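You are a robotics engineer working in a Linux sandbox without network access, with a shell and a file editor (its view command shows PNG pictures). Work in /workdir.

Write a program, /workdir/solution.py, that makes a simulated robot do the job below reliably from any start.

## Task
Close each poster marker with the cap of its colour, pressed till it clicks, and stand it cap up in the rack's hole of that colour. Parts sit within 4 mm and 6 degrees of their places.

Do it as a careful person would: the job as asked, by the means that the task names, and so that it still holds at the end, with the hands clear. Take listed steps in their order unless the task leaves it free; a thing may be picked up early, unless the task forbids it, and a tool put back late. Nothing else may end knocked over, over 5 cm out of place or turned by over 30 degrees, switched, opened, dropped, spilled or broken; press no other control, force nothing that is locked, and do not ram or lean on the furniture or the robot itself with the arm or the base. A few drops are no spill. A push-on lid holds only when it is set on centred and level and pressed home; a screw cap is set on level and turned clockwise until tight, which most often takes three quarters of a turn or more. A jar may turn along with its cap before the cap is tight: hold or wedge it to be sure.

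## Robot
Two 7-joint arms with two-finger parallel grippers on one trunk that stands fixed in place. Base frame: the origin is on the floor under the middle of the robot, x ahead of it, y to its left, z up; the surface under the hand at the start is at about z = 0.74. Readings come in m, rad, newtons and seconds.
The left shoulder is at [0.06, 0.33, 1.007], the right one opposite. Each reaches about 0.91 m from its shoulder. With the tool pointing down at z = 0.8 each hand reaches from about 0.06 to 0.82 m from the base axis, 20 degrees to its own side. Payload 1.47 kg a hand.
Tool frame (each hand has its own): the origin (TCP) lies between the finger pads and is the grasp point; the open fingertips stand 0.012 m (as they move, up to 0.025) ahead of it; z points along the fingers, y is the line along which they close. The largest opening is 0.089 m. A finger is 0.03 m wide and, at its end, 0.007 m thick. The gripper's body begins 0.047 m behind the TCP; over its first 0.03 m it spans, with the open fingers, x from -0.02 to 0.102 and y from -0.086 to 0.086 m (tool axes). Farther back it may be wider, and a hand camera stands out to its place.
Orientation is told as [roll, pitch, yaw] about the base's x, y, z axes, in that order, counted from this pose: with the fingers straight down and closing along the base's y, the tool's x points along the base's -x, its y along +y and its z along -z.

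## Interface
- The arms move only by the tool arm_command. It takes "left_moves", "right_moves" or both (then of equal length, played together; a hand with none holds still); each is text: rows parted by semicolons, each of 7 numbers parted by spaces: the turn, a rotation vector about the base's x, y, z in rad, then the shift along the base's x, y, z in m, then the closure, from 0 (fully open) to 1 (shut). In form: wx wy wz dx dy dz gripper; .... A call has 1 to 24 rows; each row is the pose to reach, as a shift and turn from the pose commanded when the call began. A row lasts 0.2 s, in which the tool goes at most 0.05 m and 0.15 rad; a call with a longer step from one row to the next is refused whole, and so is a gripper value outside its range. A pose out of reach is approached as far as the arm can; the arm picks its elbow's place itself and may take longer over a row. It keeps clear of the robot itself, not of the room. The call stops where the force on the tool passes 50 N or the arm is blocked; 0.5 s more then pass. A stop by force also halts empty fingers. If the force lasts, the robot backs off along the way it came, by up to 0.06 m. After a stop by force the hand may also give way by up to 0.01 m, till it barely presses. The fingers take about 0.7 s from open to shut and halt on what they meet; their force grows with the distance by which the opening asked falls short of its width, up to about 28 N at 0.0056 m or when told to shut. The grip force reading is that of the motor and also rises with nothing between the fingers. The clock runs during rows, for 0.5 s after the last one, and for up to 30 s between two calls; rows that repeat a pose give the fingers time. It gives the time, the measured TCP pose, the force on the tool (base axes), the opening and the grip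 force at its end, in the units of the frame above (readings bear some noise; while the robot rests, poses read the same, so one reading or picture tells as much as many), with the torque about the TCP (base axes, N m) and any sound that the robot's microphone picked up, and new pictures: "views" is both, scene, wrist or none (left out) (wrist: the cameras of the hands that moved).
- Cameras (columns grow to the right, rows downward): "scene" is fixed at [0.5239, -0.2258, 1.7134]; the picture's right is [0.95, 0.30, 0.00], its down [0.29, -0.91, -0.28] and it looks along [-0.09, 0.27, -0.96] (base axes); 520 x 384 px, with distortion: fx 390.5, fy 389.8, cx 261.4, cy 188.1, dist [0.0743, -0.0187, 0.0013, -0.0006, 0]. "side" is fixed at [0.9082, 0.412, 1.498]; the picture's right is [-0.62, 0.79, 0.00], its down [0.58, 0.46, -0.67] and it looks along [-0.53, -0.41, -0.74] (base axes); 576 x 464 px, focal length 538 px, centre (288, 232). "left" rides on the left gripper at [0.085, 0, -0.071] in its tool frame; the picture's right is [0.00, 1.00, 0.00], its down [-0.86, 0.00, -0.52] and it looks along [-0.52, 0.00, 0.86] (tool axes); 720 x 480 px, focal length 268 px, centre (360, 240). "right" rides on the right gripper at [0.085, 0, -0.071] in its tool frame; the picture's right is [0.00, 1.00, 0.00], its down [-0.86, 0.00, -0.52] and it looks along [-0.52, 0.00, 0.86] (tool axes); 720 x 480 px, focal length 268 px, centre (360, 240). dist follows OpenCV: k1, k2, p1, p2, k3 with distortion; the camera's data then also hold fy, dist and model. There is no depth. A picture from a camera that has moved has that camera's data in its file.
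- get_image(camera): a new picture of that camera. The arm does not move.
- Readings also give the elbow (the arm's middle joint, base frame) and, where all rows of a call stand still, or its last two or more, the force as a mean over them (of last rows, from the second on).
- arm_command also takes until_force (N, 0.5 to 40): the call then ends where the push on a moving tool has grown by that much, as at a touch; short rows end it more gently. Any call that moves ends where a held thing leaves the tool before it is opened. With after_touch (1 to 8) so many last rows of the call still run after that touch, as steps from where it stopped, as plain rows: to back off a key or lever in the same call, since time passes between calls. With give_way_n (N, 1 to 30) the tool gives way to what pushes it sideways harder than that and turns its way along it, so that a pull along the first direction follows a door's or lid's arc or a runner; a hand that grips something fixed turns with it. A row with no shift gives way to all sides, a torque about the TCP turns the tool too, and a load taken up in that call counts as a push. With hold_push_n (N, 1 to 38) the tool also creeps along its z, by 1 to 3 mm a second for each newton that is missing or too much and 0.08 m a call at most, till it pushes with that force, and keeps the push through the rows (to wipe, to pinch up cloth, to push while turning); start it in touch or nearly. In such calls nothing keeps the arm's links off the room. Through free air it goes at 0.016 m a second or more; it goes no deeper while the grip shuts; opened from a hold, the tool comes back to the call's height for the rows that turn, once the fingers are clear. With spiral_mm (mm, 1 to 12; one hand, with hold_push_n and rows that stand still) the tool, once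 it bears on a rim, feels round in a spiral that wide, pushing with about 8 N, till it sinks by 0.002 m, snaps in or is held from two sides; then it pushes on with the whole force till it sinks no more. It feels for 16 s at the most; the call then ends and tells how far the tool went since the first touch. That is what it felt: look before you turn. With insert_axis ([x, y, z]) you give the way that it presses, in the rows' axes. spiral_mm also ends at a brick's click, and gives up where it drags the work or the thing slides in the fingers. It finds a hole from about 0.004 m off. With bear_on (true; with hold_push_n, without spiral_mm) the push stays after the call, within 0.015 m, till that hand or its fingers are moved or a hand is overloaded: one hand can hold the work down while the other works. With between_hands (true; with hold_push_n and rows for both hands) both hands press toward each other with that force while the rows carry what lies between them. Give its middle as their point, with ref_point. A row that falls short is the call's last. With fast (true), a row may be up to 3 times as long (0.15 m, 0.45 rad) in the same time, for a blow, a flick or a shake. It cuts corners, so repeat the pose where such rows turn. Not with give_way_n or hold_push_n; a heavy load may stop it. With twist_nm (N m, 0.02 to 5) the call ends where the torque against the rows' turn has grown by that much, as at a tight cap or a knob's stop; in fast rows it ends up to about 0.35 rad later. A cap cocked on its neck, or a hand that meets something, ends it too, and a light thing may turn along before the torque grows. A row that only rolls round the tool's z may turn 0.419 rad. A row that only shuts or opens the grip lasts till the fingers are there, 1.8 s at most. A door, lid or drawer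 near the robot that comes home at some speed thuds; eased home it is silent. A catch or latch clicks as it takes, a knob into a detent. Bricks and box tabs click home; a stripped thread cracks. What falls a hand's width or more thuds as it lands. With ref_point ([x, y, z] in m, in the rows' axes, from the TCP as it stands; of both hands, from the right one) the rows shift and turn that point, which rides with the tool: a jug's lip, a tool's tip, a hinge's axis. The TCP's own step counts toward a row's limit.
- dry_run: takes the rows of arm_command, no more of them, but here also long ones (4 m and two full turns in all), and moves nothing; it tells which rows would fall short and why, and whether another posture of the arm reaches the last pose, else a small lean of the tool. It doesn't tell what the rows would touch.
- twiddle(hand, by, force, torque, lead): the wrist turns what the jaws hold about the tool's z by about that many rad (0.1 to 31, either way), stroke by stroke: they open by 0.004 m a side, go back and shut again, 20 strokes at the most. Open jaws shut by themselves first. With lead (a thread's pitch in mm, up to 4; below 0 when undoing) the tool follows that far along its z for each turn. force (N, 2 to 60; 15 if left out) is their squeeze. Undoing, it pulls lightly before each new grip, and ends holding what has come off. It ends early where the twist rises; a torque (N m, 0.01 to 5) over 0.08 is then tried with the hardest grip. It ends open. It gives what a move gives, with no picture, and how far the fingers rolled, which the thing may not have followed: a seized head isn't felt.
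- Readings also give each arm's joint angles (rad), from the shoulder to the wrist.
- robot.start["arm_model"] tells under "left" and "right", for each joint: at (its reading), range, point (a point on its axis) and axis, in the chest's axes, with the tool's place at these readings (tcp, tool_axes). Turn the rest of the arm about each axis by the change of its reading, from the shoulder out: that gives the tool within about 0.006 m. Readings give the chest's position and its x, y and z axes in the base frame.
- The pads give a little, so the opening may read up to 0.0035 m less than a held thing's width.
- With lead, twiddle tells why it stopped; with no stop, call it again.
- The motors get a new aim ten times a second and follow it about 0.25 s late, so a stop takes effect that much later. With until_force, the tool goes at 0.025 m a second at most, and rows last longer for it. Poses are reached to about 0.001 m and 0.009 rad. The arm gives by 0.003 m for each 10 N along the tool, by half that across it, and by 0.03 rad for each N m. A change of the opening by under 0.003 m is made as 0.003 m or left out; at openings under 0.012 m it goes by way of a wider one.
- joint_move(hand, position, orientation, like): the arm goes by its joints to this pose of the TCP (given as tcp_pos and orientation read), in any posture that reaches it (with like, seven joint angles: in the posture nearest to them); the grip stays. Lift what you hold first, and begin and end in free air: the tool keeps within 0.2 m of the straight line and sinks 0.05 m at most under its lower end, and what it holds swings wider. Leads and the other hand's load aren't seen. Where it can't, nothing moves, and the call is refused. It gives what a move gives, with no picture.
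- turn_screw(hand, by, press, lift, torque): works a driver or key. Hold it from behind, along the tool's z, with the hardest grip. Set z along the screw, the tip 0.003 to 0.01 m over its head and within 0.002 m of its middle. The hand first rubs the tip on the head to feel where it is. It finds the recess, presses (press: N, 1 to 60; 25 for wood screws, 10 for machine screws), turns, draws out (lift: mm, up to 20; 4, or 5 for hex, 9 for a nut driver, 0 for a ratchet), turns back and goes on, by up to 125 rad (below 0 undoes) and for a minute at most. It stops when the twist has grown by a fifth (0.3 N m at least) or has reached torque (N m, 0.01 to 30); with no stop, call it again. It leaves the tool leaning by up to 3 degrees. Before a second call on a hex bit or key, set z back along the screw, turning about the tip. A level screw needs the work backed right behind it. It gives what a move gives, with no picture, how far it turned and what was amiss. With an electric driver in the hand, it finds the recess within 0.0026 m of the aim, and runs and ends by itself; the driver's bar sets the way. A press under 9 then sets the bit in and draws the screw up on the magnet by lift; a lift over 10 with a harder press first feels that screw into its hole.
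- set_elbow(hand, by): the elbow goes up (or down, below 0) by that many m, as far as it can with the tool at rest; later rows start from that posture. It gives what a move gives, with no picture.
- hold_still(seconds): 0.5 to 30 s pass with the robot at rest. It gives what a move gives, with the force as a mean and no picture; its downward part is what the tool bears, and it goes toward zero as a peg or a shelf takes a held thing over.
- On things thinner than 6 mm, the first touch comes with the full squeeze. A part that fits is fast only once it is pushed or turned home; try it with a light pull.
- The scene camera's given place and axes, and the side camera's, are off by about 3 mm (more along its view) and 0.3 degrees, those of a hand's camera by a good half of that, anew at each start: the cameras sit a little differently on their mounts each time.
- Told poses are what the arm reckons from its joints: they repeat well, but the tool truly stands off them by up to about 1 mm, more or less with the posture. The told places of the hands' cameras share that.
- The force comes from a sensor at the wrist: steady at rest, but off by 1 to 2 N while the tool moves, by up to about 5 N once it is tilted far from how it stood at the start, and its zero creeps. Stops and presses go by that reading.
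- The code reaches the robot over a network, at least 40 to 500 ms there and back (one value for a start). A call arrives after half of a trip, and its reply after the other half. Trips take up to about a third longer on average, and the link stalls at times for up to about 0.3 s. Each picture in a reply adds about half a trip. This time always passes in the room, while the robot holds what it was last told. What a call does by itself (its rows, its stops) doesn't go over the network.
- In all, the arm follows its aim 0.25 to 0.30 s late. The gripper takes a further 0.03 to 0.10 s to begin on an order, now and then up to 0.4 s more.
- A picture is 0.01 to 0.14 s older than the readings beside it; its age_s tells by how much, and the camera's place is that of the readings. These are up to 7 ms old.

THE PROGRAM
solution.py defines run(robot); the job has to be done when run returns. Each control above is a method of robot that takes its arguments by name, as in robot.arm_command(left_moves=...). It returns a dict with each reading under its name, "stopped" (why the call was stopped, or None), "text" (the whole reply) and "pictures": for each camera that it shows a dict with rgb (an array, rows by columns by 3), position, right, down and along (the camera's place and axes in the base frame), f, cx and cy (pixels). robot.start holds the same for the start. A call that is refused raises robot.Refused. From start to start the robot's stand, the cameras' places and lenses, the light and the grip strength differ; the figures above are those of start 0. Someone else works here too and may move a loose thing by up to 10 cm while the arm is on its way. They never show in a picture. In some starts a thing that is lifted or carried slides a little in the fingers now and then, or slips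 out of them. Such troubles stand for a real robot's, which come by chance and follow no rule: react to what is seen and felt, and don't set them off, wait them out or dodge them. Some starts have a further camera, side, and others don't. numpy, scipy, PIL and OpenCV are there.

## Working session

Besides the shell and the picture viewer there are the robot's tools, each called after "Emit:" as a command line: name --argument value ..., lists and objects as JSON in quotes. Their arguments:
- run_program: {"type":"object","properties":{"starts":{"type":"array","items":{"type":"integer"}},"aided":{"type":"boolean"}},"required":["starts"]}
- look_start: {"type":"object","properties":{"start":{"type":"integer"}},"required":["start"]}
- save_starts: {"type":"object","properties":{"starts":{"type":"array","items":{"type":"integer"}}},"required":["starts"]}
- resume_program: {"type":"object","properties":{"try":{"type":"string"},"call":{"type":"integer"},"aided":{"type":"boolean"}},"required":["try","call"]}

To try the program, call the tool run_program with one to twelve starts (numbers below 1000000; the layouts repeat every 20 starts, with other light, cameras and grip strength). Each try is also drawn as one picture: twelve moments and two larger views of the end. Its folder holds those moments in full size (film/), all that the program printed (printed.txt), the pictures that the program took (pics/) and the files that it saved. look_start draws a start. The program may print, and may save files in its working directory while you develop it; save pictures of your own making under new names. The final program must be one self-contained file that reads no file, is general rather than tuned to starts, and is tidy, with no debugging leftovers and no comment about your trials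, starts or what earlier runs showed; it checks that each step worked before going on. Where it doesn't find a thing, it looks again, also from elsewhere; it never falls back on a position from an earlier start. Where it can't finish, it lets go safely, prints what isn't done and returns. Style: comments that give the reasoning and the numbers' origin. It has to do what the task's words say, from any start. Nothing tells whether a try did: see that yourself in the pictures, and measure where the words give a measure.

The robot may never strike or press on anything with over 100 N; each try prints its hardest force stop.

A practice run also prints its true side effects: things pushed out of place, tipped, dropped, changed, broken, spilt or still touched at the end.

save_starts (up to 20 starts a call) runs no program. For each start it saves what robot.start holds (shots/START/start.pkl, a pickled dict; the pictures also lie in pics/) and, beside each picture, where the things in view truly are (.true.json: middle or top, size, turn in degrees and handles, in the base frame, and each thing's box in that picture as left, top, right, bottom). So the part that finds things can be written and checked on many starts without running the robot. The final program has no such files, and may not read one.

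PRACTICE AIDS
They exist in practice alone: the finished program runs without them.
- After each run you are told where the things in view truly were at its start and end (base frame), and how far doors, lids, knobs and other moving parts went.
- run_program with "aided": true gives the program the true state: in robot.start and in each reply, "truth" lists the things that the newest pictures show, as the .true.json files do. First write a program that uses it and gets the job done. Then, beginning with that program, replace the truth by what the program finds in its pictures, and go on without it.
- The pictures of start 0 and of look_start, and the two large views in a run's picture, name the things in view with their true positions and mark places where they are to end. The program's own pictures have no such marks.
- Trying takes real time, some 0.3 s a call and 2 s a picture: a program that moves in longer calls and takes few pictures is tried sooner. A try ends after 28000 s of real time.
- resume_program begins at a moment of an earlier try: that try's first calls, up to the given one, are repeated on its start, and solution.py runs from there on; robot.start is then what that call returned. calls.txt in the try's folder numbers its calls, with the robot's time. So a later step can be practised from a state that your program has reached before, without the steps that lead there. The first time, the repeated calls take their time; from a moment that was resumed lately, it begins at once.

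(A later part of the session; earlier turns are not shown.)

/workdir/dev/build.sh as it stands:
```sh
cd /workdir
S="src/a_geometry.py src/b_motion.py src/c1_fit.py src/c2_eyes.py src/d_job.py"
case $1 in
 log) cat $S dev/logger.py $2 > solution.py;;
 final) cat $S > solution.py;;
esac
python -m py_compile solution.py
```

```bash
cd /workdir && sed -n 271,520p src/d_job.py
```

```text
            bend = np.clip(turn_between(pusher.R, R) + 0.0025 * more * lever, -0.08, 0.08)
            return body.play({pusher: [np.r_[bend, shift]] * 2})["stopped"]

        def push():
            return (pusher.force - unloaded) @ axis

        for _ in range(24):
            if body.clicked or (p - pusher.p) @ axis > 0.008 or push() > 42 or lean(3.0):
                break
        for _ in range(6):
            if push() > 2.5:
                lean(-min(push(), 14))
        part.fast = body.clicked

    def press_with_fingertips(self, holder):
        """For a cap that takes more force than a grip on its smooth side can pass on."""
        body, pusher, part = self.body, holder.other, holder.load
        if pusher.load:
            self.let_go(pusher)
        body.shut(pusher)
        grip = self.bring_together(holder, pusher, FINGERTIPS, to_press=True)
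        self.look_with_both()
        axis = holder.rod.axis
        p, R = tool_for(grip, holder.rod, pusher.R[:, 1])
        body.glide(pusher, p + 0.012 * axis, R)
        unloaded = pusher.force
        if body.glide(pusher, p - 0.008 * axis, touch=TOUCH):
            self.press(pusher, unloaded)
        body.glide(pusher, p + 0.04 * axis)
        if not part.fast:
            raise Trouble(f"the {part.colour} cap didn't click")

    def let_go(self, hand):
        self.body.open(hand, PASSING)
        self.body.back_off(hand, 0.06)

    def hand_over(self, holder, grips):
        body, taker, part = self.body, holder.other, holder.load
        body.open(taker, PASSING)
        grip = self.bring_together(holder, taker, grips, to_press=False)
        self.look_with_both()
        p, R = tool_for(grip, holder.rod, taker.R[:, 1])
        if np.linalg.norm(p - 0.06 * R[:, 2] - taker.p) > 0.03:
            raise Trouble(f"the {part} has shifted in the fingers")
        body.glide(taker, p - 0.035 * R[:, 2], R)
        if not body.glide(taker, p, touch=TOUCH):
            body.shut(taker)
        if abs(taker.opening - 2 * part.radius) > 0.0045:
            self.let_go(taker)
            raise Trouble(f"the {taker.name} hand missed the {part}")
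        taker.load, taker.grip = part, grip
        self.let_go(holder)

    # ---- standing the closed marker in the rack

    def plan_stand(self, hand, grip):
        """The marker comes from the hand's side, its butt 20 mm over the rack, and so passes between those that stand."""
        heading = np.arange(-180, 180, 10) * DEG
        mouth = self.bench.mouth(self.colour)

        def station(back, height):
            return tool_for(grip, Rod(mouth - back * self.bench.rack[1][:, 0] + height * UP, UP), level(heading))

        p, R = station(0, -HOLE_DEPTH)
        hand_alone = hand.shape(RELEASE, loaded=False)
        stations = [(p, R), (p - 0.05 * R[:, :, 2], R), station(0, -0.015), station(0, 0.01), station(0.025, 0.015),
                    station(0.05, 0.02)]
        cost, Q = self.body.rate(hand, stations, hand_alone)
        # The camera has to have the butt in its picture and be well to the side, best in front, where no marker hides
        # the hole. Its picture ends 11 degrees behind the fingers' direction.
        sight = grip.base - CAMERA
        if np.arctan2(sight[0], sight[2]) > 8 * DEG or np.linalg.norm(across(sight, grip.axis)) < 0.07:
            cost += np.inf
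        cost += 0.3 * (1 - unit(across(apply(R, sight), UP)) @ self.bench.rack[1][:, 0])
        i = self.cheapest(cost)
        return Plan(cost[i], Q[i], *(x[i] for x in stations[-1]), grip, RELEASE)

    def grip_for_standing(self, part):
        """Returns the hand that can stand the marker as it holds it; passes the marker on till there is one. Returns
        None if the marker turns out to have dropped into its hole."""
        def standing_grips(hand):
            rated = [(grip, penalty + self.plan_stand(hand, grip).cost) for grip, penalty in STANDING_GRIPS]
            return sorted((pair for pair in rated if pair[1] < 2.5), key=lambda pair: pair[1])[:2]

        for _ in range(6):
            holders = self.holders(part)
            if not holders:
                self.eyes.find([part])
                if part.racked:
                    return None
                hand = min(self.hands, key=lambda hand: self.plan_pick(hand, part, CLOSED_GRIPS).cost
                           + (0 if standing_grips(hand.other) else 10))
                self.pick(hand, part, CLOSED_GRIPS)
                continue
            top = holders[-1]
            by_cap = top.held_at > 0.09
            if by_cap:
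                better = standing_grips(top)
                if self.plan_stand(top, top.grip).cost < (better[0][1] + 0.6 if better else 2.5):
                    if len(holders) == 2:
                        self.let_go(holders[0])
                    return top
            if len(holders) == 2:
                self.let_go(top)
            elif by_cap:
                self.hand_over(top, [(lying_grip(0.050, 90), 0.0)])
            elif standing_grips(top.other):
                self.hand_over(top, standing_grips(top.other))
            else:
                self.lay_down(top)
        raise Trouble(f"no hand can stand the {part}")

    def stand(self, hand):
        body, part = self.body, hand.load

        def look():
            view = self.eyes.look(hand)
            if not self.eyes.rack_in_place([view]):
                raise Trouble("the rack is no longer where it was")
            self.eyes.measure_held([view], with_rack=True)

        for looks in range(4):
            plan = self.plan_stand(hand, hand.grip)
            if not np.isfinite(plan.cost):
                raise Trouble(f"the {hand.name} hand can't reach the {part.colour} hole")
            if looks and hand.is_near(plan.p, plan.R):
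                break
            body.travel(hand, plan.posture)
            look()
        else:
            raise Trouble(f"the place of the {part.colour} hole doesn't settle")

        # The hole leaves 1.7 mm of play. Where the butt meets the rim all the same, it is tried round about.
        nudges = iter(np.vstack([np.zeros((2, 3)), 0.0025 * level(np.array([0, 180, 90, 270] * 3) * DEG)]))
        for _ in range(12):
            mouth = self.bench.mouth(part.colour)
            p, R = tool_for(hand.grip, Rod(mouth + 0.008 * UP, UP), plan.R[:, 1])
            miss, tilt = np.linalg.norm(mouth + 0.008 * UP - hand.rod.base), np.linalg.norm(swing(hand.rod.axis, UP))
            if miss < 0.004 and tilt < 3 * DEG:
                p += next(nudges)
                body.glide(hand, p, R)
                body.glide(hand, p - (HOLE_DEPTH + 0.014) * UP, R, touch=TOUCH)
                if mouth[2] - hand.rod.base[2] > HOLE_DEPTH - 0.012:
                    break
            body.glide(hand, p, R)
            look()
        else:
            raise Trouble(f"the {part} doesn't go into its hole")
        body.glide(hand, hand.p + 0.001 * UP)
        body.open(hand, RELEASE)
        part.rod, part.racked = self.bench.seat(part.colour), True
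        body.back_off(hand, 0.05)
        self.eyes.check_racked([part], [self.eyes.look(hand)])
        if not part.racked:
            raise Trouble(f"the {part} isn't standing in its hole")

    # ---- the whole

    def put_down(self, hand):
        if hand.load and hand.load is hand.other.load:
            self.let_go(self.holders(hand.load)[-1])
        if hand.load:
            self.lay_down(hand)

    def finish(self, colour):
        """Take one colour from whatever state it is in to the end."""
        self.colour = colour
        # Every third failure, what is held is laid down and taken anew, unless a loose cap would fall off it.
        afresh = self.failures[colour] in (3, 6, 9)
        for hand in self.hands:
            if hand.load and (hand.load.colour != colour or afresh and (hand.load.fast or hand.load.kind != "closed")):
                self.put_down(hand)
        if (colour, "closed") not in self.parts:
            holder, capper = self.fetch(self.parts[colour, "marker"], self.parts[colour, "cap"])
            self.body.clicked = False
            self.press(capper, self.put_cap_on(holder, capper))
            self.look_with_both()
        part = self.parts[colour, "closed"]
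        if not part.fast:
            self.press_with_fingertips(self.holders(part)[0])
        if hand := self.grip_for_standing(part):
            self.stand(hand)

    def sort_out_loose_caps(self):
        """A cap that hasn't clicked stays on only while the marker is held nib up; else they are two parts again."""
        for (colour, kind), part in list(self.parts.items()):
            if kind == "closed" and not part.fast:
                holders = self.holders(part)
                part.fast = self.body.clicked and colour == self.colour
                if not part.fast and not (holders and holders[0].held_at < 0.09):
                    del self.parts[colour, kind]
                    self.parts.update({(colour, kind): Part(colour, kind) for kind in ("marker", "cap")})
                    for hand in holders:
                        hand.load, hand.grip = self.parts[colour, "cap"], hand.grip.slid(SHOULDER)

    def to_do(self):
        return [colour for colour in COLOURS
                if not ((colour, "closed") in self.parts and self.parts[colour, "closed"].racked)]

    def next_colour(self):
        """What is in hand is finished first. Else the holes are filled from the middle between the arms outward, as
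        the hands come from the sides; a colour that keeps failing waits till the others have made room."""
        def rank(colour):
            in_hand = any(hand.load and hand.load.colour == colour for hand in self.hands)
            return self.failures[colour] // 4, not in_hand, abs(self.bench.mouth(colour)[1])
        return min((colour for colour in self.to_do() if self.failures[colour] < 12), key=rank, default=None)

    def attempt(self, step, *arguments):
        """Tells whether a step went through."""
        try:
            step(*arguments)
            return True
        except (Trouble, self.body.robot.Refused) as trouble:
            print(f"Setback: {trouble}.")
            self.sort_out_loose_caps()
            return False

    def check_all(self):
        """A last look at the whole rack, from in front."""
        views = self.eyes.look_at(self.hands[0], self.bench.rack[0] + 0.04 * UP, 0, 25, 0.3)
        self.eyes.rack_in_place(views)
        self.eyes.check_racked([part for part in self.parts.values() if part.racked], views)

    def work(self):
        for _ in range(3):
            while colour := self.next_colour():
                self.failures[colour] += not self.attempt(self.finish, colour)
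            if self.attempt(self.check_all) and not self.next_colour():
                break

    def set_down_below(self, hand):
        """The last resort: lower the load till it touches something, and let go of it there."""
        self.body.glide(hand, hand.p - (self.bench.height(placed(hand.shape(), hand.p, hand.R)) + 0.01) * UP, touch=TOUCH)
        self.let_go(hand)

    def run(self):
        if any(self.attempt(self.eyes.survey) for _ in range(4)):
            self.work()
        for hand in self.hands:
            for step in (self.put_down, self.put_down, self.set_down_below):
                if hand.load:
                    self.attempt(step, hand)
        for hand in self.hands:
            self.attempt(self.body.stand_by, hand, True)
        print(f"Not done: {', '.join(self.to_do())}." if self.to_do() else "All markers are closed and stand in the rack.")


def run(robot):
    Job(robot).run()
```

```bash
cd /workdir && cat dev/logger.py dev/x_drop.py dev/vbase.py dev/t_held.py dev/t_state.py dev/n.sh dev/crop.py dev/ed.py; ls runs | tail -20
```

```text
# ======== development only: logging
import pickle as _pk, time as _tm, traceback as _tb, copy as _cp
np.set_printoptions(precision=3,suppress=True,linewidth=220)
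TRUTH={}; _F=open('notes.txt','w'); _S={'job':None,'t':0,'n':0,'log':[],'tag':[],'last':None}
def _P(*a): print('%6.1f #%d'%(_S['t'],_S['n']),*a,file=_F,flush=True)
def _rod(r): return None if r is None else (r.base.copy(),r.axis.copy())
class _Spy:
    def __init__(s,r):
        s.r=r; s.start=r.start; s.Refused=r.Refused; s.take(r.start,'start',{})
    def take(s,rep,name,kw):
        _S['t']=rep.get('time',_S['t']); job=_S['job']
        held={h.load.colour for h in job.hands if h.load} if job else set()
        for t in rep.get('truth',[]):
            o=TRUTH.get(t['name'])
            if o and t['name'].split()[0] not in held and np.abs(np.array(o['centre'])-t['centre']).max()>0.0035: _P('   MOVED',t['name'],o['centre'],'->',t['centre'],t['yaw'],t['tilt'])
            TRUTH[t['name']]=t
        if 'left_tcp_pos' in rep: _S['last']={k:v for k,v in rep.items() if k not in('pictures','truth','arm_model')}
        if rep.get('heard') or (rep.get('stopped') and 'as much as was asked' not in rep['stopped']): _P('   ',name,'heard',rep.get('heard'),'stopped',rep.get('stopped'))
        if 'out of reach' in rep.get('text',''): _P('   OUT OF REACH')
        for c,pic in (rep.get('pictures') or {}).items():
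            e=dict(n=_S['n'],camera=c,tag='/'.join(_S['tag']),pic={k:v for k,v in pic.items() if k!='rgb'},png=cv2.imencode('.png',pic['rgb'])[1],truth=_cp.deepcopy(TRUTH),reading=_S['last'])
            if job:
                e['held']={h.name:(h.load.colour,h.load.kind,_rod(h.grip)) for h in job.hands if h.load}
                e['parts']={k:(_rod(p.rod),p.racked) for k,p in job.parts.items()}; e['rack']=job.bench.rack; e['colour']=getattr(job,'colour',None); e['floor']=job.bench.floor; e['mounts']=dict(job.eyes.mounts)
            _S['log'].append(e)
    def __getattr__(s,name):
        def f(**kw):
            try: rep=getattr(s.r,name)(**kw)
            except s.Refused as e:
                _P('   REFUSED',name,e,[h.q for h in _S['job'].hands],np.array(kw.get('like',0))); raise
            _S['n']+=1; s.take(rep,name,kw); return rep
        return f
def _wrap(cls,name,after=None):
    f=getattr(cls,name,None)
    if f is None: return
    def g(self,*a,**k):
        _S['tag'].append(name); w=_tm.process_time()
        _P(' '*len(_S['tag'])+name,*[getattr(x,'name',None) or str(x) for x in a if isinstance(x,(Hand,Part,str))])
        try:
            r=f(self,*a,**k)
            if after: after(self,r,*a)
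            return r
        except Trouble as e:
            if len(_S['tag'])==1: _P('TROUBLE',e)
            raise
        finally: _S['tag'].pop()
    setattr(cls,name,g)
def _gr(h): return 'at %.1f ang %.0f'%(h.held_at*1e3,np.degrees(np.arctan2(h.grip.axis[0],-h.grip.axis[2])))
_wrap(Job,'pick',lambda s,r,h,*a:_P('      picked',_gr(h),'open',h.opening,'q',h.q))
_wrap(Job,'bring_together',lambda s,r,h,*a:_P('      together',h.rod.at(SHOULDER),h.rod.axis,h.q,h.other.q))
for _n in 'finish lay_down put_cap_on press press_with_fingertips hand_over stand'.split(): _wrap(Job,_n)
_wrap(Body,'stand_by'); _wrap(Job,'check_all')
_play=Body.play
def _play2(self,rows,**o):
    r=_play(self,rows,**o)
    if _S['tag'] and _S['tag'][-1]=='press':
        c=list(rows)[0]; h=c.other; a=h.rod.axis; _P('        F %.1f lat %.1f hold %.1f %.1f'%(c.force@a,np.linalg.norm(across(c.force,a)),h.force@a,np.linalg.norm(across(h.force,a))),'pos %.1f %.1f'%(1e3*(c.p@a),1e3*(h.p@a)),'click' if self.clicked else '')
    return r
Body.play=_play2
_glide=Body.glide
def _glide2(self,hand,p,*a,**k):
    try:
        f0=hand.force; r=_glide(self,hand,p,*a,**k)
        if k.get('touch') and _S['tag'] and _S['tag'][-1] in('stand','put_cap_on'):
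            _P('        TOUCH',r,'left %.1f'%(1e3*np.linalg.norm(hand.p-p)),'F',np.round(hand.force-f0,1))
        return r
    except Trouble as e:
        if 'short' in str(e): _P('SHORT',hand.p-p,hand.q,_S['last']['text'][:200].replace('\n','|'))
        raise
Body.glide=_glide2
_route=Body.route
def _route2(self,hand,goal,n):
    r=_route(self,hand,goal,n)
    if r is None or len(r)>2: _P('        route',hand.name,n,None if r is None else len(r))
    return r
Body.route=_route2
_sight=Eyes.sight; _SC=[]
def _sight2(self,shape,view,reach):
    r=_sight(self,shape,view,reach); _SC.append('%s%s %.2f/%.2f'%(view.camera[0],shape.part.kind[:2] if shape.part else 'RK',r[0].score,r[0].seen)); return r
Eyes.sight=_sight2
_sa=Shape.search_around
def _sa2(self,looks,reach,random,count=1000):
    r=_sa(self,looks,reach,random,count)
    if count!=1000: _SC.append('[%s%d %.2f/%.2f]'%('N' if count<1000 else 'F',len(looks),r.score,r.seen))
    return r
Shape.search_around=_sa2
def _err(part,rod):
    t=TRUTH.get(part.colour+' poster marker'+(' cap' if part.kind=='cap' else ''))
    return '' if not t or rod is None else 'err %s'%np.round(1e3*(rod.at(CAP_L/2 if part.kind=='cap' else 0.064)-t['centre']),1)
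def _ew(name,after):
    f=getattr(Eyes,name)
    def g(self,*a,**k):
        _SC.clear(); _S['tag'].append(name); before={h:h.grip for h in self.body.hands}; rods={p:p.rod for p in self.bench.parts.values()}; rk=self.bench.rack; r=None
        try:
            r=f(self,*a,**k); return r
        finally:
            _S['tag'].pop(); _P('        <%s>'%name,after(self,before,rk,r,*a),' '.join(_SC))
            if name in('update','find','examine'):
                for p,o in rods.items():
                    if p.rod is not o and (o is None or p.rod is None or np.linalg.norm(p.rod.base-o.base)>.006): _P('          PLACE',p,o and (o.base,o.axis),'->',p.rod and (p.rod.base,p.rod.axis),_err(p,p.rod))
    setattr(Eyes,name,g)
def _mh(s,before,rk,r,*a):
    return ' | '.join('%s d%s %.1f° %s'%(h.name[0],np.round(1e3*(h.grip.base-before[h].base),1),np.degrees(np.linalg.norm(swing(h.grip.axis,before[h].axis))),_err(h.load,h.rod)) for h in s.body.hands if h.load and h.grip is not before[h])+(' rack %s'%np.round(1e3*(s.bench.rack[0]-rk[0]),1) if np.abs(s.bench.rack[0]-rk[0]).max()>1e-5 else '')
_ew('measure_held',_mh); _ew('update',lambda s,b,rk,r,v,p:'%s %s %s'%(p,_err(p,p.rod),'' if p.sure else 'UNSURE'))
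_ew('check_racked',lambda s,b,rk,r,ps,v:[p.racked for p in ps])
_find=Eyes.find; _ew('find',lambda s,b,rk,r,ps:''); _find2=Eyes.find
Eyes.find=lambda s,ps:(_find2 if any(not(p.rod and p.sure) and p in s.loose_parts() for p in ps) else _find)(s,ps)
_ew('examine',lambda s,b,rk,r,p:'%s %s %s truth %s'%(p,_err(p,p.rod),p.rod and p.rod.axis,[TRUTH.get(p.colour+' poster marker'+(' cap' if p.kind=='cap' else ''),{}).get(k) for k in('yaw','tilt')]))
_ew('find_rack',lambda s,b,rk,r,v:s.bench.rack and s.bench.rack[0])
_ew('survey',lambda s,b,rk,r:'\n'.join(['rack %s %s %s'%(s.bench.rack and s.bench.rack[0]*1e3,TRUTH.get('marker rack',{}).get('centre'),s.bench.order),str({k:np.round(np.r_[v[:3]*1e3,v[3:]/DEG],1) for k,v in s.mounts.items()}),' '.join('%s %s'%(p,_err(p,p.rod) if p.rod else 'NONE') for p in s.bench.parts.values()),'']))
def run(robot):
    w=_tm.process_time(); spy=_Spy(robot); job=_S['job']=Job(spy)
    try: job.run()
    except Exception: _P(_tb.format_exc()); raise
    finally:
        _P('END cpu %.0f'%(_tm.process_time()-w),job.failures)
        _pk.dump(dict(log=_S['log'],start={k:v for k,v in robot.start.items() if k not in('pictures',)}),open('log.pkl','wb'))

# ======== development only: drop things on purpose, to practise the recovery
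_done=set(); _rg=np.random.default_rng()
def _drop(job,hand):
    b=job.body; _P('DROPPING',hand.load,hand.p); hand.closure=0.7; b.play({hand:np.zeros((2,6))}); b.shut(hand)
_poc=Job.put_cap_on; _st=Job.stand
def _poc2(s,holder,capper):
    if s.colour not in _done:
        r=_rg.uniform()
        if r<0.55:
            _done.add(s.colour); s.body.glide(capper,capper.p+[0.02,0,0],turn(level(_rg.uniform(0,6.3))*0.3)@capper.R); _drop(s,capper)
        if r<0.7: _done.add(s.colour); _drop(s,holder)
    return _poc(s,holder,capper)
def _st2(s,hand):
    if s.colour not in _done:
        _done.add(s.colour)
        if _rg.uniform()<0.5: s.body.travel(hand,s.plan_stand(hand,hand.grip).posture)
        _drop(s,hand)
    return _st(s,hand)
Job.put_cap_on=_poc2; Job.stand=_st2
"""offline access to logged pictures"""
import pickle,glob,time,sys,os
exec(''.join(open('/workdir/src/'+f).read() for f in ('a_geometry.py','b_motion.py','c1_fit.py')))
if os.path.exists('/workdir/src/c2_eyes.py'): exec(open('/workdir/src/c2_eyes.py').read())
np.set_printoptions(precision=2,suppress=True,linewidth=200)
def load(run): return pickle.load(open(f'/workdir/runs/{run}/log.pkl','rb'))
class FakeRobot:
    class Refused(Exception): pass
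    def __init__(s,start): s.start=start
def state(d,e):
    bench=Bench(); body=Body(FakeRobot(d['start']),bench)
    for h in body.hands: h.read(e['reading'])
    if 'parts' in e:
        bench.parts.clear()
        for k,(rod,racked) in e['parts'].items():
            p=bench.parts[k]=Part(*k); p.rod=Rod(*rod) if rod else None; p.racked=racked; p.fast=k[1]=='closed'
        bench.rack=e['rack']; bench.floor=e['floor']
        if bench.rack: bench.middle=bench.rack[0]+[-0.11,0,-0.046]; bench.order=['black','purple','blue','green','yellow','orange','red']
        for h in body.hands:
            if h.name in e['held']: c,k,g=e['held'][h.name]; h.load=bench.parts[c,k]; h.grip=Rod(*g)
    return body,bench
def picture(e): return dict(e['pic'],rgb=cv2.imdecode(e['png'],1))
def robot_balls(body): return np.vstack([h.whole(h.q,h.shape(loaded=False))[0,-6:] for h in body.hands]+[placed(hand_balls(h.opening),h.p,h.R) for h in body.hands])
def view_of(body,e): return View(e['camera'],picture(e),body.hands)
def true_centre(e,part): return np.array(e['truth'][part.colour+' poster marker'+(' cap' if part.kind=='cap' else '')]['centre'])
def centre(part,rod): return rod.at(CAP_L/2 if part.kind=='cap' else 0.064)
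def draw(view,items,k=2,cover=None):
    im=cv2.resize(np.clip(view.rgb,0,255).astype(np.uint8),None,fx=k,fy=k,interpolation=cv2.INTER_CUBIC)
    if cover is not None:
        m=cv2.resize((cover<8).astype(np.uint8),im.shape[1::-1],interpolation=0); cs,_=cv2.findContours(m,cv2.RETR_LIST,1); cv2.drawContours(im,cs,-1,(255,0,255),1)
    for px,w in items:
        for p,a in zip(px,w):
            if np.abs(p).max()<3000: cv2.circle(im,tuple(int(round(v)) for v in (p+.5)*k-.5),1,(255,int(255*min(1,a*1.5)),0) if a>0 else (0,255,255),-1)
    return im
_sight=Eyes.sight
def _sight2(self,shape,view,reach):
    r=_sight(self,shape,view,reach); self.__dict__.setdefault('scores',[]).append(r[0].score); self.__dict__.setdefault('sightings',[]).append(r[1]); return r
Eyes.sight=_sight2
"""replay measure_held on logged looks; PERT=mm,deg perturbs the believed grip"""
exec(open('/workdir/dev/vbase.py').read())
import re
_sa=Shape.search_around; SC=[]
def _sa2(self,looks,reach,random,count=1000):
    r=_sa(self,looks,reach,random,count); SC.append('%s%s%.2f/%.2f'%({300:'N',1000:looks[0][0].camera[0]}.get(count,'F'),len(looks) if count!=1000 else '',r.score,r.seen)); return r
Shape.search_around=_sa2
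rng=np.random.default_rng(1); PM,PD=map(float,os.environ.get('PERT','0,0').split(',')); LIM=float(os.environ.get('LIM',3))
def mounts(run,e):
    if 'mounts' in e: return e['mounts']
    m=re.search(r"\{'scene'.*\}",open(f'/workdir/runs/{run}/notes.txt').read())
    return {k:v*np.r_[[.001]*3,[DEG]*3] for k,v in eval(m[0].replace('array','np.array')).items()} if m else {}
for run in sys.argv[1:]:
    run,_,rg=run.partition(':'); lo,hi=map(int,(rg or '0-9999').split('-')); d=load(run); L=d['log']; ER={}
    for i,e in enumerate(L):
        tag=e['tag'].split('/')[-1]
        if not lo<=e['n']<=hi or not e.get('held') or not re.search(os.environ.get('TAG','.'),tag): continue
        if tag=='stand' and e['camera'] in e['held']: es=[e]
        elif tag in('put_cap_on','finish','hand_over','press_with_fingertips') and e['camera']=='left' and i+1<len(L) and L[i+1]['camera']=='right' and L[i+1]['n']==e['n']+1: es=L[i:i+2]
        else: continue
        body,bench=state(d,e); eyes=Eyes(body,bench); eyes.mounts=mounts(run,e); V=[eyes.view(x['camera'],picture(x)) for x in es]; SC.clear(); a0={h:h.rod.axis for h in body.hands if h.load}
        for h in body.hands:
            if h.load and (PM or PD):
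                s=h.held_at; ax=turn([0,rng.choice([-1,1])*PD*DEG,0])@h.grip.axis; h.grip=Rod(h.grip.at(s)+rng.choice([-1,1])*PM*1e-3*ax-ax*s,ax)
        try: eyes.measure_held(V,tag=='stand')
        except Trouble as t: print(run[-2:],e['n'],t,*SC); continue
        out=[];bad=False
        for h in {h.load:h for h in body.hands if h.load and any(v.hand is h for v in V)}.values():
            err=(centre(h.load,h.rod)-true_centre(es[-1],h.load))*1e3; n=np.linalg.norm(err); ER.setdefault(tag[:5]+' '+h.load.kind,[]).append(n); bad|=n>LIM
            out.append('%s %s %.0f°'%(h.load,np.round(err,1),np.degrees(np.linalg.norm(swing(a0[h],h.rod.axis)))))
        if bad or os.environ.get('ALL'): print(run[-2:],e['n'],tag[:5],*out,*SC)
    print(run,{k:np.round(np.percentile(v,[50,90,100]),1).tolist() for k,v in ER.items()})
exec(open('/workdir/dev/vbase.py').read())
d=load(sys.argv[1]); n=int(sys.argv[2]); e=min(d['log'],key=lambda e:abs(e['n']-n)); body,bench=state(d,e)
for p in bench.parts.values():
    if not p.racked: print(e['n'],p,p.rod and (np.round(p.rod.base,3).tolist(),np.round(p.rod.axis,2).tolist(),np.round(1e3*(centre(p,p.rod)-true_centre(e,p))).tolist()))
# n.sh run from to [width]: condensed notes
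grep -v -E " F [0-9-]|route|stand_by|bring_together|together|put_cap_on|press " /workdir/runs/$1/notes.txt | awk -v a=$2 -v b=$3 '{n=substr($2,2)+0} n>=a&&n<=b' | sed 's/array//g; s/  */ /g; s/poster marker//g' | cut -d' ' -f2- | sed 's/^[0-9.]* #/#/' | cut -c1-${4:-190} | uniq
"""python dev/crop.py run call[:camera] ... -> /tmp/m.png crops (env W,H,Y,K) of logged pictures, by call number"""
import sys,pickle,cv2,numpy as np,os
d=pickle.load(open(f'/workdir/runs/{sys.argv[1]}/log.pkl','rb'))['log']; g=lambda k,v:float(os.environ.get(k,v))
W,H,Y,K,N=int(g('W',240)),int(g('H',340)),int(g('Y',60)),g('K',1.5),int(g('N',4)); ims=[]
for n in map(int,sys.argv[2:]):
    e=min(d,key=lambda e:abs(e['n']-n)); im=cv2.imdecode(e['png'],1); c=np.zeros((480,720,3),np.uint8); x=(720-im.shape[1])//2; c[:im.shape[0],x:x+im.shape[1]]=im
    c=cv2.resize(c[Y:Y+H,360-W//2:360+W//2],None,fx=K,fy=K,interpolation=cv2.INTER_CUBIC); c=(255*(c/255.)**g('G',.8)).astype(np.uint8)
    cv2.putText(c,f"#{e['n']} {e['camera']} {e['tag'].split('/')[-1]}",(5,15),0,0.5,(255,255,0),1); ims.append(c)
N=min(N,len(ims))
while len(ims)%N: ims.append(np.zeros_like(ims[0]))
cv2.imwrite('/tmp/m.png',np.vstack([np.hstack(ims[i:i+N]) for i in range(0,len(ims),N)])[...,::-1])
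def sub(f,a,b,n=1):
    f='/workdir/'+f; s=open(f).read(); assert s.count(a)>=1,(f,a); assert n==0 or s.count(a)==n,(f,a,s.count(a)); open(f,'w').write(s.replace(a,b))
def between(f,a,b,new):
    f='/workdir/'+f; s=open(f).read(); assert s.count(a)==1,(f,a,s.count(a)); i=s.index(a); j=len(s) if b is None else s.index(b,i+1); open(f,'w').write(s[:i]+new+s[j:])
A,B,F,C,D=('src/'+x for x in('a_geometry.py','b_motion.py','c1_fit.py','c2_eyes.py','d_job.py'))
007_start2
007_start3
007_start4
007_start5
007_start6
007_start7
007_start8
008_start7
009_start0
010_start0
010_start1
011_start1
012_start2
012_start3
012_start4
012_start5
013_start21
013_start22
014_start23
014_start24
```

```bash
cd /workdir && sh dev/build.sh log && tail -3 solution.py
```

```text
    finally:
        _P('END cpu %.0f'%(_tm.process_time()-w),job.failures)
        _pk.dump(dict(log=_S['log'],start={k:v for k,v in robot.start.items() if k not in('pictures',)}),open('log.pkl','wb'))
```

Emit:
run_program --starts '[25,26,27,28,29,30]' --aided true

```text
start 25: the program ran to its end; ended at 988 s after 632 calls; force stops 0; side effects: none; picture: runs/015_start25/film.png
truly, at the start (base frame, m): red poster marker middle [0.544, -0.219, 0.757], turned 90.0 degrees; orange poster marker middle [0.544, 0.256, 0.757], turned 90.0 degrees; yellow poster marker middle [0.544, -0.119, 0.757], turned 90.0 degrees; green poster marker middle [0.544, 0.348, 0.757], turned 90.0 degrees; blue poster marker middle [0.544, 0.21, 0.757], turned 90.0 degrees; purple poster marker middle [0.526, -0.169, 0.757], turned 90.0 degrees; black poster marker middle [0.526, 0.302, 0.757], turned 90.0 degrees; red poster marker cap middle [0.49, 0.086, 0.766], turned 90.0 degrees; orange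 poster marker cap middle [0.545, -0.022, 0.766], turned 90.0 degrees; yellow poster marker cap middle [0.545, 0.122, 0.766], turned 90.0 degrees; green poster marker cap middle [0.49, 0.014, 0.766], turned 90.0 degrees; blue poster marker cap middle [0.49, -0.058, 0.766], turned 90.0 degrees; purple poster marker cap middle [0.49, 0.158, 0.766], turned 90.0 degrees; black poster marker cap middle [0.545, 0.05, 0.766], turned 90.0 degrees; marker work board middle [0.59, 0.05, 0.746], turned -90.0 degrees; marker rack middle [0.678, 0.05, 0.772], turned -90.0 degrees
truly, at the end (base frame, m): red poster marker middle [0.684, 0.164, 0.825], turned 79.0 degrees; orange poster marker middle [0.684, 0.126, 0.825], turned -178.0 degrees; yellow poster marker middle [0.684, 0.088, 0.825], turned -1.0 degrees; green poster marker middle [0.684, 0.05, 0.825], turned -8.0 degrees; blue poster marker middle [0.684, 0.012, 0.825], turned 165.0 degrees; purple poster marker middle [0.684, -0.026, 0.825], turned -175.0 degrees; black poster marker middle [0.684, -0.064, 0.825], turned -179.0 degrees; red poster marker cap middle [0.684, 0.164, 0.882], turned 29.0 degrees; orange poster marker cap middle [0.684, 0.126, 0.882], turned 55.0 degrees; yellow poster marker cap middle [0.684, 0.088, 0.882], turned 84.0 degrees; green poster marker cap middle [0.684, 0.05, 0.882], turned 61.0 degrees; blue poster marker cap middle [0.684, 0.012, 0.882], turned -145.0 degrees; purple poster marker cap middle [0.684, -0.026, 0.882], turned 74.0 degrees; black poster marker cap middle [0.684, -0.064, 0.882], turned 37.0 degrees
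Setback: the black cap isn't seen in the right hand.
Setback: the black cap doesn't go on.
All markers are closed and stand in the rack.

start 26: the program ran to its end; ended at 806 s after 558 calls; force stops 0; side effects: none; picture: runs/015_start26/film.png
truly, at the start (base frame, m): red poster marker middle [0.644, -0.219, 0.757], turned 90.0 degrees; orange poster marker middle [0.644, 0.256, 0.757], turned 90.0 degrees; yellow poster marker middle [0.644, -0.119, 0.757], turned 90.0 degrees; green poster marker middle [0.644, 0.348, 0.757], turned 90.0 degrees; blue poster marker middle [0.644, 0.21, 0.757], turned 90.0 degrees; purple poster marker middle [0.626, -0.169, 0.757], turned 90.0 degrees; black poster marker middle [0.626, 0.302, 0.757], turned 90.0 degrees; red poster marker cap middle [0.59, 0.086, 0.766], turned 90.0 degrees; orange poster marker cap middle [0.645, -0.022, 0.766], turned 90.0 degrees; yellow poster marker cap middle [0.645, 0.122, 0.766], turned 90.0 degrees; green poster marker cap middle [0.59, 0.014, 0.766], turned 90.0 degrees; blue poster marker cap middle [0.59, -0.058, 0.766], turned 90.0 degrees; purple poster marker cap middle [0.59, 0.158, 0.766], turned 90.0 degrees; black poster marker cap middle [0.645, 0.05, 0.766], turned 90.0 degrees; marker work board middle [0.69, 0.05, 0.746], turned -90.0 degrees
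truly, at the end (base frame, m): red poster marker middle [0.785, 0.164, 0.825], turned -3.0 degrees; orange poster marker middle [0.784, 0.126, 0.825], turned -12.0 degrees; yellow poster marker middle [0.784, 0.088, 0.825], turned -50.0 degrees; green poster marker middle [0.784, 0.05, 0.825], turned -7.0 degrees; blue poster marker middle [0.784, 0.011, 0.825], turned 175.0 degrees; purple poster marker middle [0.785, -0.026, 0.825], turned -174.0 degrees; black poster marker middle [0.785, -0.064, 0.825], turned 40.0 degrees; red poster marker cap middle [0.785, 0.164, 0.882], turned 55.0 degrees; orange poster marker cap middle [0.784, 0.126, 0.882], turned 105.0 degrees; yellow poster marker cap middle [0.784, 0.088, 0.882], turned 125.0 degrees; green poster marker cap middle [0.784, 0.05, 0.882], turned -90.0 degrees; blue poster marker cap middle [0.784, 0.011, 0.882], turned 165.0 degrees; purple poster marker cap middle [0.785, -0.026, 0.882], turned 165.0 degrees; black poster marker cap middle [0.785, -0.064, 0.882], turned 119.0 degrees
All markers are closed and stand in the rack.

start 27: the program ran to its end; ended at 898 s after 641 calls; force stops 0; side effects: none; picture: runs/015_start27/film.png
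truly, at the start (base frame, m): red poster marker middle [0.544, -0.269, 0.757], turned 90.0 degrees; orange poster marker middle [0.544, 0.206, 0.757], turned 90.0 degrees; yellow poster marker middle [0.544, -0.169, 0.757], turned 90.0 degrees; green poster marker middle [0.544, 0.298, 0.757], turned 90.0 degrees; blue poster marker middle [0.544, 0.16, 0.757], turned 90.0 degrees; purple poster marker middle [0.526, -0.219, 0.757], turned 90.0 degrees; black poster marker middle [0.526, 0.252, 0.757], turned 90.0 degrees; red poster marker cap middle [0.49, 0.036, 0.766], turned 90.0 degrees; orange poster marker cap middle [0.545, -0.072, 0.766], turned 90.0 degrees; yellow poster marker cap middle [0.545, 0.072, 0.766], turned 90.0 degrees; green poster marker cap middle [0.49, -0.036, 0.766], turned 90.0 degrees; blue poster marker cap middle [0.49, -0.108, 0.766], turned 90.0 degrees; purple poster marker cap middle [0.49, 0.108, 0.766], turned 90.0 degrees; black poster marker cap middle [0.545, 0.0, 0.766], turned 90.0 degrees; marker work board middle [0.59, 0.0, 0.746], turned -90.0 degrees; marker rack middle [0.678, 0.0, 0.772], turned -90.0 degrees
truly, at the end (base frame, m): red poster marker middle [0.684, 0.113, 0.825], turned 179.0 degrees; orange poster marker middle [0.684, 0.075, 0.825], turned 2.0 degrees; yellow poster marker middle [0.684, 0.038, 0.825], turned 174.0 degrees; green poster marker middle [0.685, -0.001, 0.825], turned 165.0 degrees; blue poster marker middle [0.685, -0.039, 0.825], turned 173.0 degrees; purple poster marker middle [0.685, -0.077, 0.825], turned 32.0 degrees; black poster marker middle [0.685, -0.114, 0.825], turned 110.0 degrees; red poster marker cap middle [0.684, 0.113, 0.882], turned 100.0 degrees; orange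 poster marker cap middle [0.684, 0.075, 0.882], turned -74.0 degrees; yellow poster marker cap middle [0.684, 0.038, 0.882], turned 74.0 degrees; green poster marker cap middle [0.685, -0.001, 0.882], turned -144.0 degrees; blue poster marker cap middle [0.685, -0.039, 0.882], turned -150.0 degrees; purple poster marker cap middle [0.685, -0.077, 0.882], turned -75.0 degrees; black poster marker cap middle [0.685, -0.114, 0.882], turned 93.0 degrees
Setback: the right arm fell short: out of reach.
Setback: the green closed marker has shifted in the fingers.
Setback: no place where both hands can reach the purple marker.
Setback: no place where both hands can reach the purple marker.
Setback: no place where both hands can reach the purple marker.
Setback: no place where both hands can reach the black marker.
Setback: no place where both hands can reach the black marker.
Setback: no place where both hands can reach the black marker.
All markers are closed and stand in the rack.

start 28: the program ran to its end; ended at 949 s after 579 calls; force stops 0; side effects: none; picture: runs/015_start28/film.png
truly, at the start (base frame, m): red poster marker middle [0.644, -0.369, 0.757], turned 90.0 degrees; orange poster marker middle [0.644, 0.106, 0.757], turned 90.0 degrees; yellow poster marker middle [0.644, -0.269, 0.757], turned 90.0 degrees; green poster marker middle [0.644, 0.198, 0.757], turned 90.0 degrees; blue poster marker middle [0.644, 0.06, 0.757], turned 90.0 degrees; purple poster marker middle [0.626, -0.319, 0.757], turned 90.0 degrees; black poster marker middle [0.626, 0.152, 0.757], turned 90.0 degrees; red poster marker cap middle [0.59, -0.064, 0.766], turned 90.0 degrees; orange poster marker cap middle [0.645, -0.172, 0.766], turned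 90.0 degrees; yellow poster marker cap middle [0.645, -0.028, 0.766], turned 90.0 degrees; green poster marker cap middle [0.59, -0.136, 0.766], turned 90.0 degrees; blue poster marker cap middle [0.59, -0.208, 0.766], turned 90.0 degrees; purple poster marker cap middle [0.59, 0.008, 0.766], turned 90.0 degrees; black poster marker cap middle [0.645, -0.1, 0.766], turned 90.0 degrees
truly, at the end (base frame, m): red poster marker middle [0.785, 0.015, 0.825], turned -4.0 degrees; orange poster marker middle [0.785, -0.023, 0.825], turned 34.0 degrees; yellow poster marker middle [0.784, -0.061, 0.825], turned 173.0 degrees; green poster marker middle [0.785, -0.099, 0.825], turned 31.0 degrees; blue poster marker middle [0.784, -0.137, 0.825], turned 28.0 degrees; purple poster marker middle [0.784, -0.175, 0.825], turned -1.0 degrees; black poster marker middle [0.784, -0.213, 0.825], turned -139.0 degrees; red poster marker cap middle [0.785, 0.015, 0.882], turned 45.0 degrees; orange poster marker cap middle [0.785, -0.023, 0.882], turned -5.0 degrees; yellow poster marker cap middle [0.784, -0.061, 0.882], turned 134.0 degrees; green poster marker cap middle [0.785, -0.099, 0.882], turned -5.0 degrees; blue poster marker cap middle [0.784, -0.137, 0.882], turned 10.0 degrees; purple poster marker cap middle [0.784, -0.175, 0.882], turned 110.0 degrees; black poster marker cap middle [0.784, -0.213, 0.882], turned 75.0 degrees
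All markers are closed and stand in the rack.

start 29: the program ran to its end; ended at 839 s after 559 calls; force stops 0; side effects: none; picture: runs/015_start29/film.png
truly, at the start (base frame, m): red poster marker middle [0.644, -0.169, 0.757], turned 90.0 degrees; orange poster marker middle [0.644, 0.306, 0.757], turned 90.0 degrees; yellow poster marker middle [0.644, -0.069, 0.757], turned 90.0 degrees; green poster marker middle [0.644, 0.398, 0.757], turned 90.0 degrees; blue poster marker middle [0.644, 0.26, 0.757], turned 90.0 degrees; purple poster marker middle [0.626, -0.119, 0.757], turned 90.0 degrees; black poster marker middle [0.626, 0.352, 0.757], turned 90.0 degrees; red poster marker cap middle [0.59, 0.136, 0.766], turned 90.0 degrees; orange poster marker cap middle [0.645, 0.028, 0.766], turned 90.0 degrees; yellow poster marker cap middle [0.645, 0.172, 0.766], turned 90.0 degrees; green poster marker cap middle [0.59, 0.064, 0.766], turned 90.0 degrees; blue poster marker cap middle [0.59, -0.008, 0.766], turned 90.0 degrees; purple poster marker cap middle [0.59, 0.208, 0.766], turned 90.0 degrees; black poster marker cap middle [0.645, 0.1, 0.766], turned 90.0 degrees
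truly, at the end (base frame, m): red poster marker middle [0.785, 0.215, 0.825], turned -179.0 degrees; orange poster marker middle [0.784, 0.177, 0.825], turned 0.0 degrees; yellow poster marker middle [0.785, 0.138, 0.825], turned 120.0 degrees; green poster marker middle [0.784, 0.101, 0.825], turned 1.0 degrees; blue poster marker middle [0.784, 0.063, 0.825], turned -8.0 degrees; purple poster marker middle [0.784, 0.025, 0.825], turned 15.0 degrees; black poster marker middle [0.785, -0.013, 0.825], turned -175.0 degrees; red poster marker cap middle [0.785, 0.215, 0.882], turned 55.0 degrees; orange poster marker cap middle [0.784, 0.177, 0.882], turned 56.0 degrees; yellow poster marker cap middle [0.785, 0.138, 0.882], turned 175.0 degrees; green poster marker cap middle [0.784, 0.101, 0.882], turned 115.0 degrees; blue poster marker cap middle [0.784, 0.063, 0.882], turned 151.0 degrees; purple poster marker cap middle [0.784, 0.025, 0.882], turned -155.0 degrees; black poster marker cap middle [0.785, -0.013, 0.882], turned 120.0 degrees
All markers are closed and stand in the rack.

start 30: the program ran to its end; ended at 823 s after 576 calls; force stops 0; side effects: none; picture: runs/015_start30/film.png
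truly, at the start (base frame, m): red poster marker middle [0.594, -0.219, 0.757], turned 90.0 degrees; orange poster marker middle [0.594, 0.256, 0.757], turned 90.0 degrees; yellow poster marker middle [0.594, -0.119, 0.757], turned 90.0 degrees; green poster marker middle [0.594, 0.348, 0.757], turned 90.0 degrees; blue poster marker middle [0.594, 0.21, 0.757], turned 90.0 degrees; purple poster marker middle [0.576, -0.169, 0.757], turned 90.0 degrees; black poster marker middle [0.576, 0.302, 0.757], turned 90.0 degrees; red poster marker cap middle [0.54, 0.086, 0.766], turned 90.0 degrees; orange poster marker cap middle [0.595, -0.022, 0.766], turned 90.0 degrees; yellow poster marker cap middle [0.595, 0.122, 0.766], turned 90.0 degrees; green poster marker cap middle [0.54, 0.014, 0.766], turned 90.0 degrees; blue poster marker cap middle [0.54, -0.058, 0.766], turned 90.0 degrees; purple poster marker cap middle [0.54, 0.158, 0.766], turned 90.0 degrees; black poster marker cap middle [0.595, 0.05, 0.766], turned 90.0 degrees; marker work board middle [0.64, 0.05, 0.746], turned -90.0 degrees
truly, at the end (base frame, m): red poster marker middle [0.734, 0.164, 0.825], turned 80.0 degrees; orange poster marker middle [0.734, 0.127, 0.825], turned -11.0 degrees; yellow poster marker middle [0.734, 0.089, 0.825], turned 131.0 degrees; green poster marker middle [0.734, 0.051, 0.825], turned -6.0 degrees; blue poster marker middle [0.734, 0.013, 0.825], turned 166.0 degrees; purple poster marker middle [0.734, -0.025, 0.825], turned -175.0 degrees; black poster marker middle [0.734, -0.063, 0.825], turned 8.0 degrees; red poster marker cap middle [0.734, 0.164, 0.882], turned 30.0 degrees; orange poster marker cap middle [0.734, 0.127, 0.882], turned 46.0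 degrees; yellow poster marker cap middle [0.734, 0.089, 0.882], turned 111.0 degrees; green poster marker cap middle [0.734, 0.051, 0.882], turned -61.0 degrees; blue poster marker cap middle [0.734, 0.013, 0.882], turned -145.0 degrees; purple poster marker cap middle [0.734, -0.025, 0.882], turned 46.0 degrees; black poster marker cap middle [0.734, -0.063, 0.882], turned 106.0 degrees
All markers are closed and stand in the rack.
```

```bash
cd /workdir && grep -n -E "TROUBLE|SHORT|REFUSED|MOVED|END|UNSURE|OUT OF" runs/015_*/notes.txt | sed 's/runs.015_//; s/notes.txt//; s/poster marker//; s/array//g; s/  */ /g' | cut -c1-260
```

```text
start25/:171: 469.6 #288 TROUBLE the black cap isn't seen in the right hand
start25/:189: 506.0 #319 MOVED orange [0.544, 0.256, 0.757] -> [0.544, 0.272, 0.757] -90.0 90
start25/:190: 523.6 #329 TROUBLE the black cap doesn't go on
start25/:372: 987.9 #632 END cpu 71 {'red': 0, 'orange': 0, 'yellow': 0, 'green': 0, 'blue': 0, 'purple': 0, 'black': 2}
start26/:340: 806.3 #558 END cpu 64 {'red': 0, 'orange': 0, 'yellow': 0, 'green': 0, 'blue': 0, 'purple': 0, 'black': 0}
start27/:56: 134.5 #94 OUT OF REACH
start27/:57: 134.5 #94 SHORT [-0.019 0.01 -0.001] [ 0.506 1.117 -0.045 0.386 0.002 1.614 -2.478] time: 134.5|left_tcp_pos: [0.5447, 0.2393, 0.9701]|left_orientation: [-0.002, 0.0, 0.52]|left_ft_force: [-0.2, 0.2, -0.5]|left_moment: [-0.04, -0.04, 0.0]|left_ope
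start27/:58: 134.5 #94 TROUBLE the right arm fell short: out of reach
start27/:63: 134.5 #94 REFUSED joint_move it found no way there; nothing moved [([ 0.335, 0.077, -0.155, 1.941, 0.016, 1.122, -2.449]), ([ 0.506, 1.117, -0.045, 0.386, 0.002, 1.614, -2.478])] [ 0.478 0.836 -0.092 0.801 0.298 1.623 -1.63 ]
start27/:67: 152.8 #103 TROUBLE the green closed marker has shifted in the fingers
start27/:208: 477.3 #343 TROUBLE no place where both hands can reach the purple marker
start27/:212: 477.3 #343 TROUBLE no place where both hands can reach the purple marker
start27/:216: 477.3 #343 TROUBLE no place where both hands can reach the purple marker
start27/:327: 737.8 #528 TROUBLE no place where both hands can reach the black marker
start27/:331: 737.8 #528 TROUBLE no place where both hands can reach the black marker
start27/:335: 737.8 #528 TROUBLE no place where both hands can reach the black marker
start27/:394: 898.0 #640 END cpu 81 {'red': 0, 'orange': 0, 'yellow': 0, 'green': 2, 'blue': 0, 'purple': 3, 'black': 3}
start28/:348: 948.9 #579 END cpu 64 {'red': 0, 'orange': 0, 'yellow': 0, 'green': 0, 'blue': 0, 'purple': 0, 'black': 0}
start29/:345: 838.6 #559 END cpu 66 {'red': 0, 'orange': 0, 'yellow': 0, 'green': 0, 'blue': 0, 'purple': 0, 'black': 0}
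start30/:346: 822.6 #576 END cpu 62 {'red': 0, 'orange': 0, 'yellow': 0, 'green': 0, 'blue': 0, 'purple': 0, 'black': 0}
```

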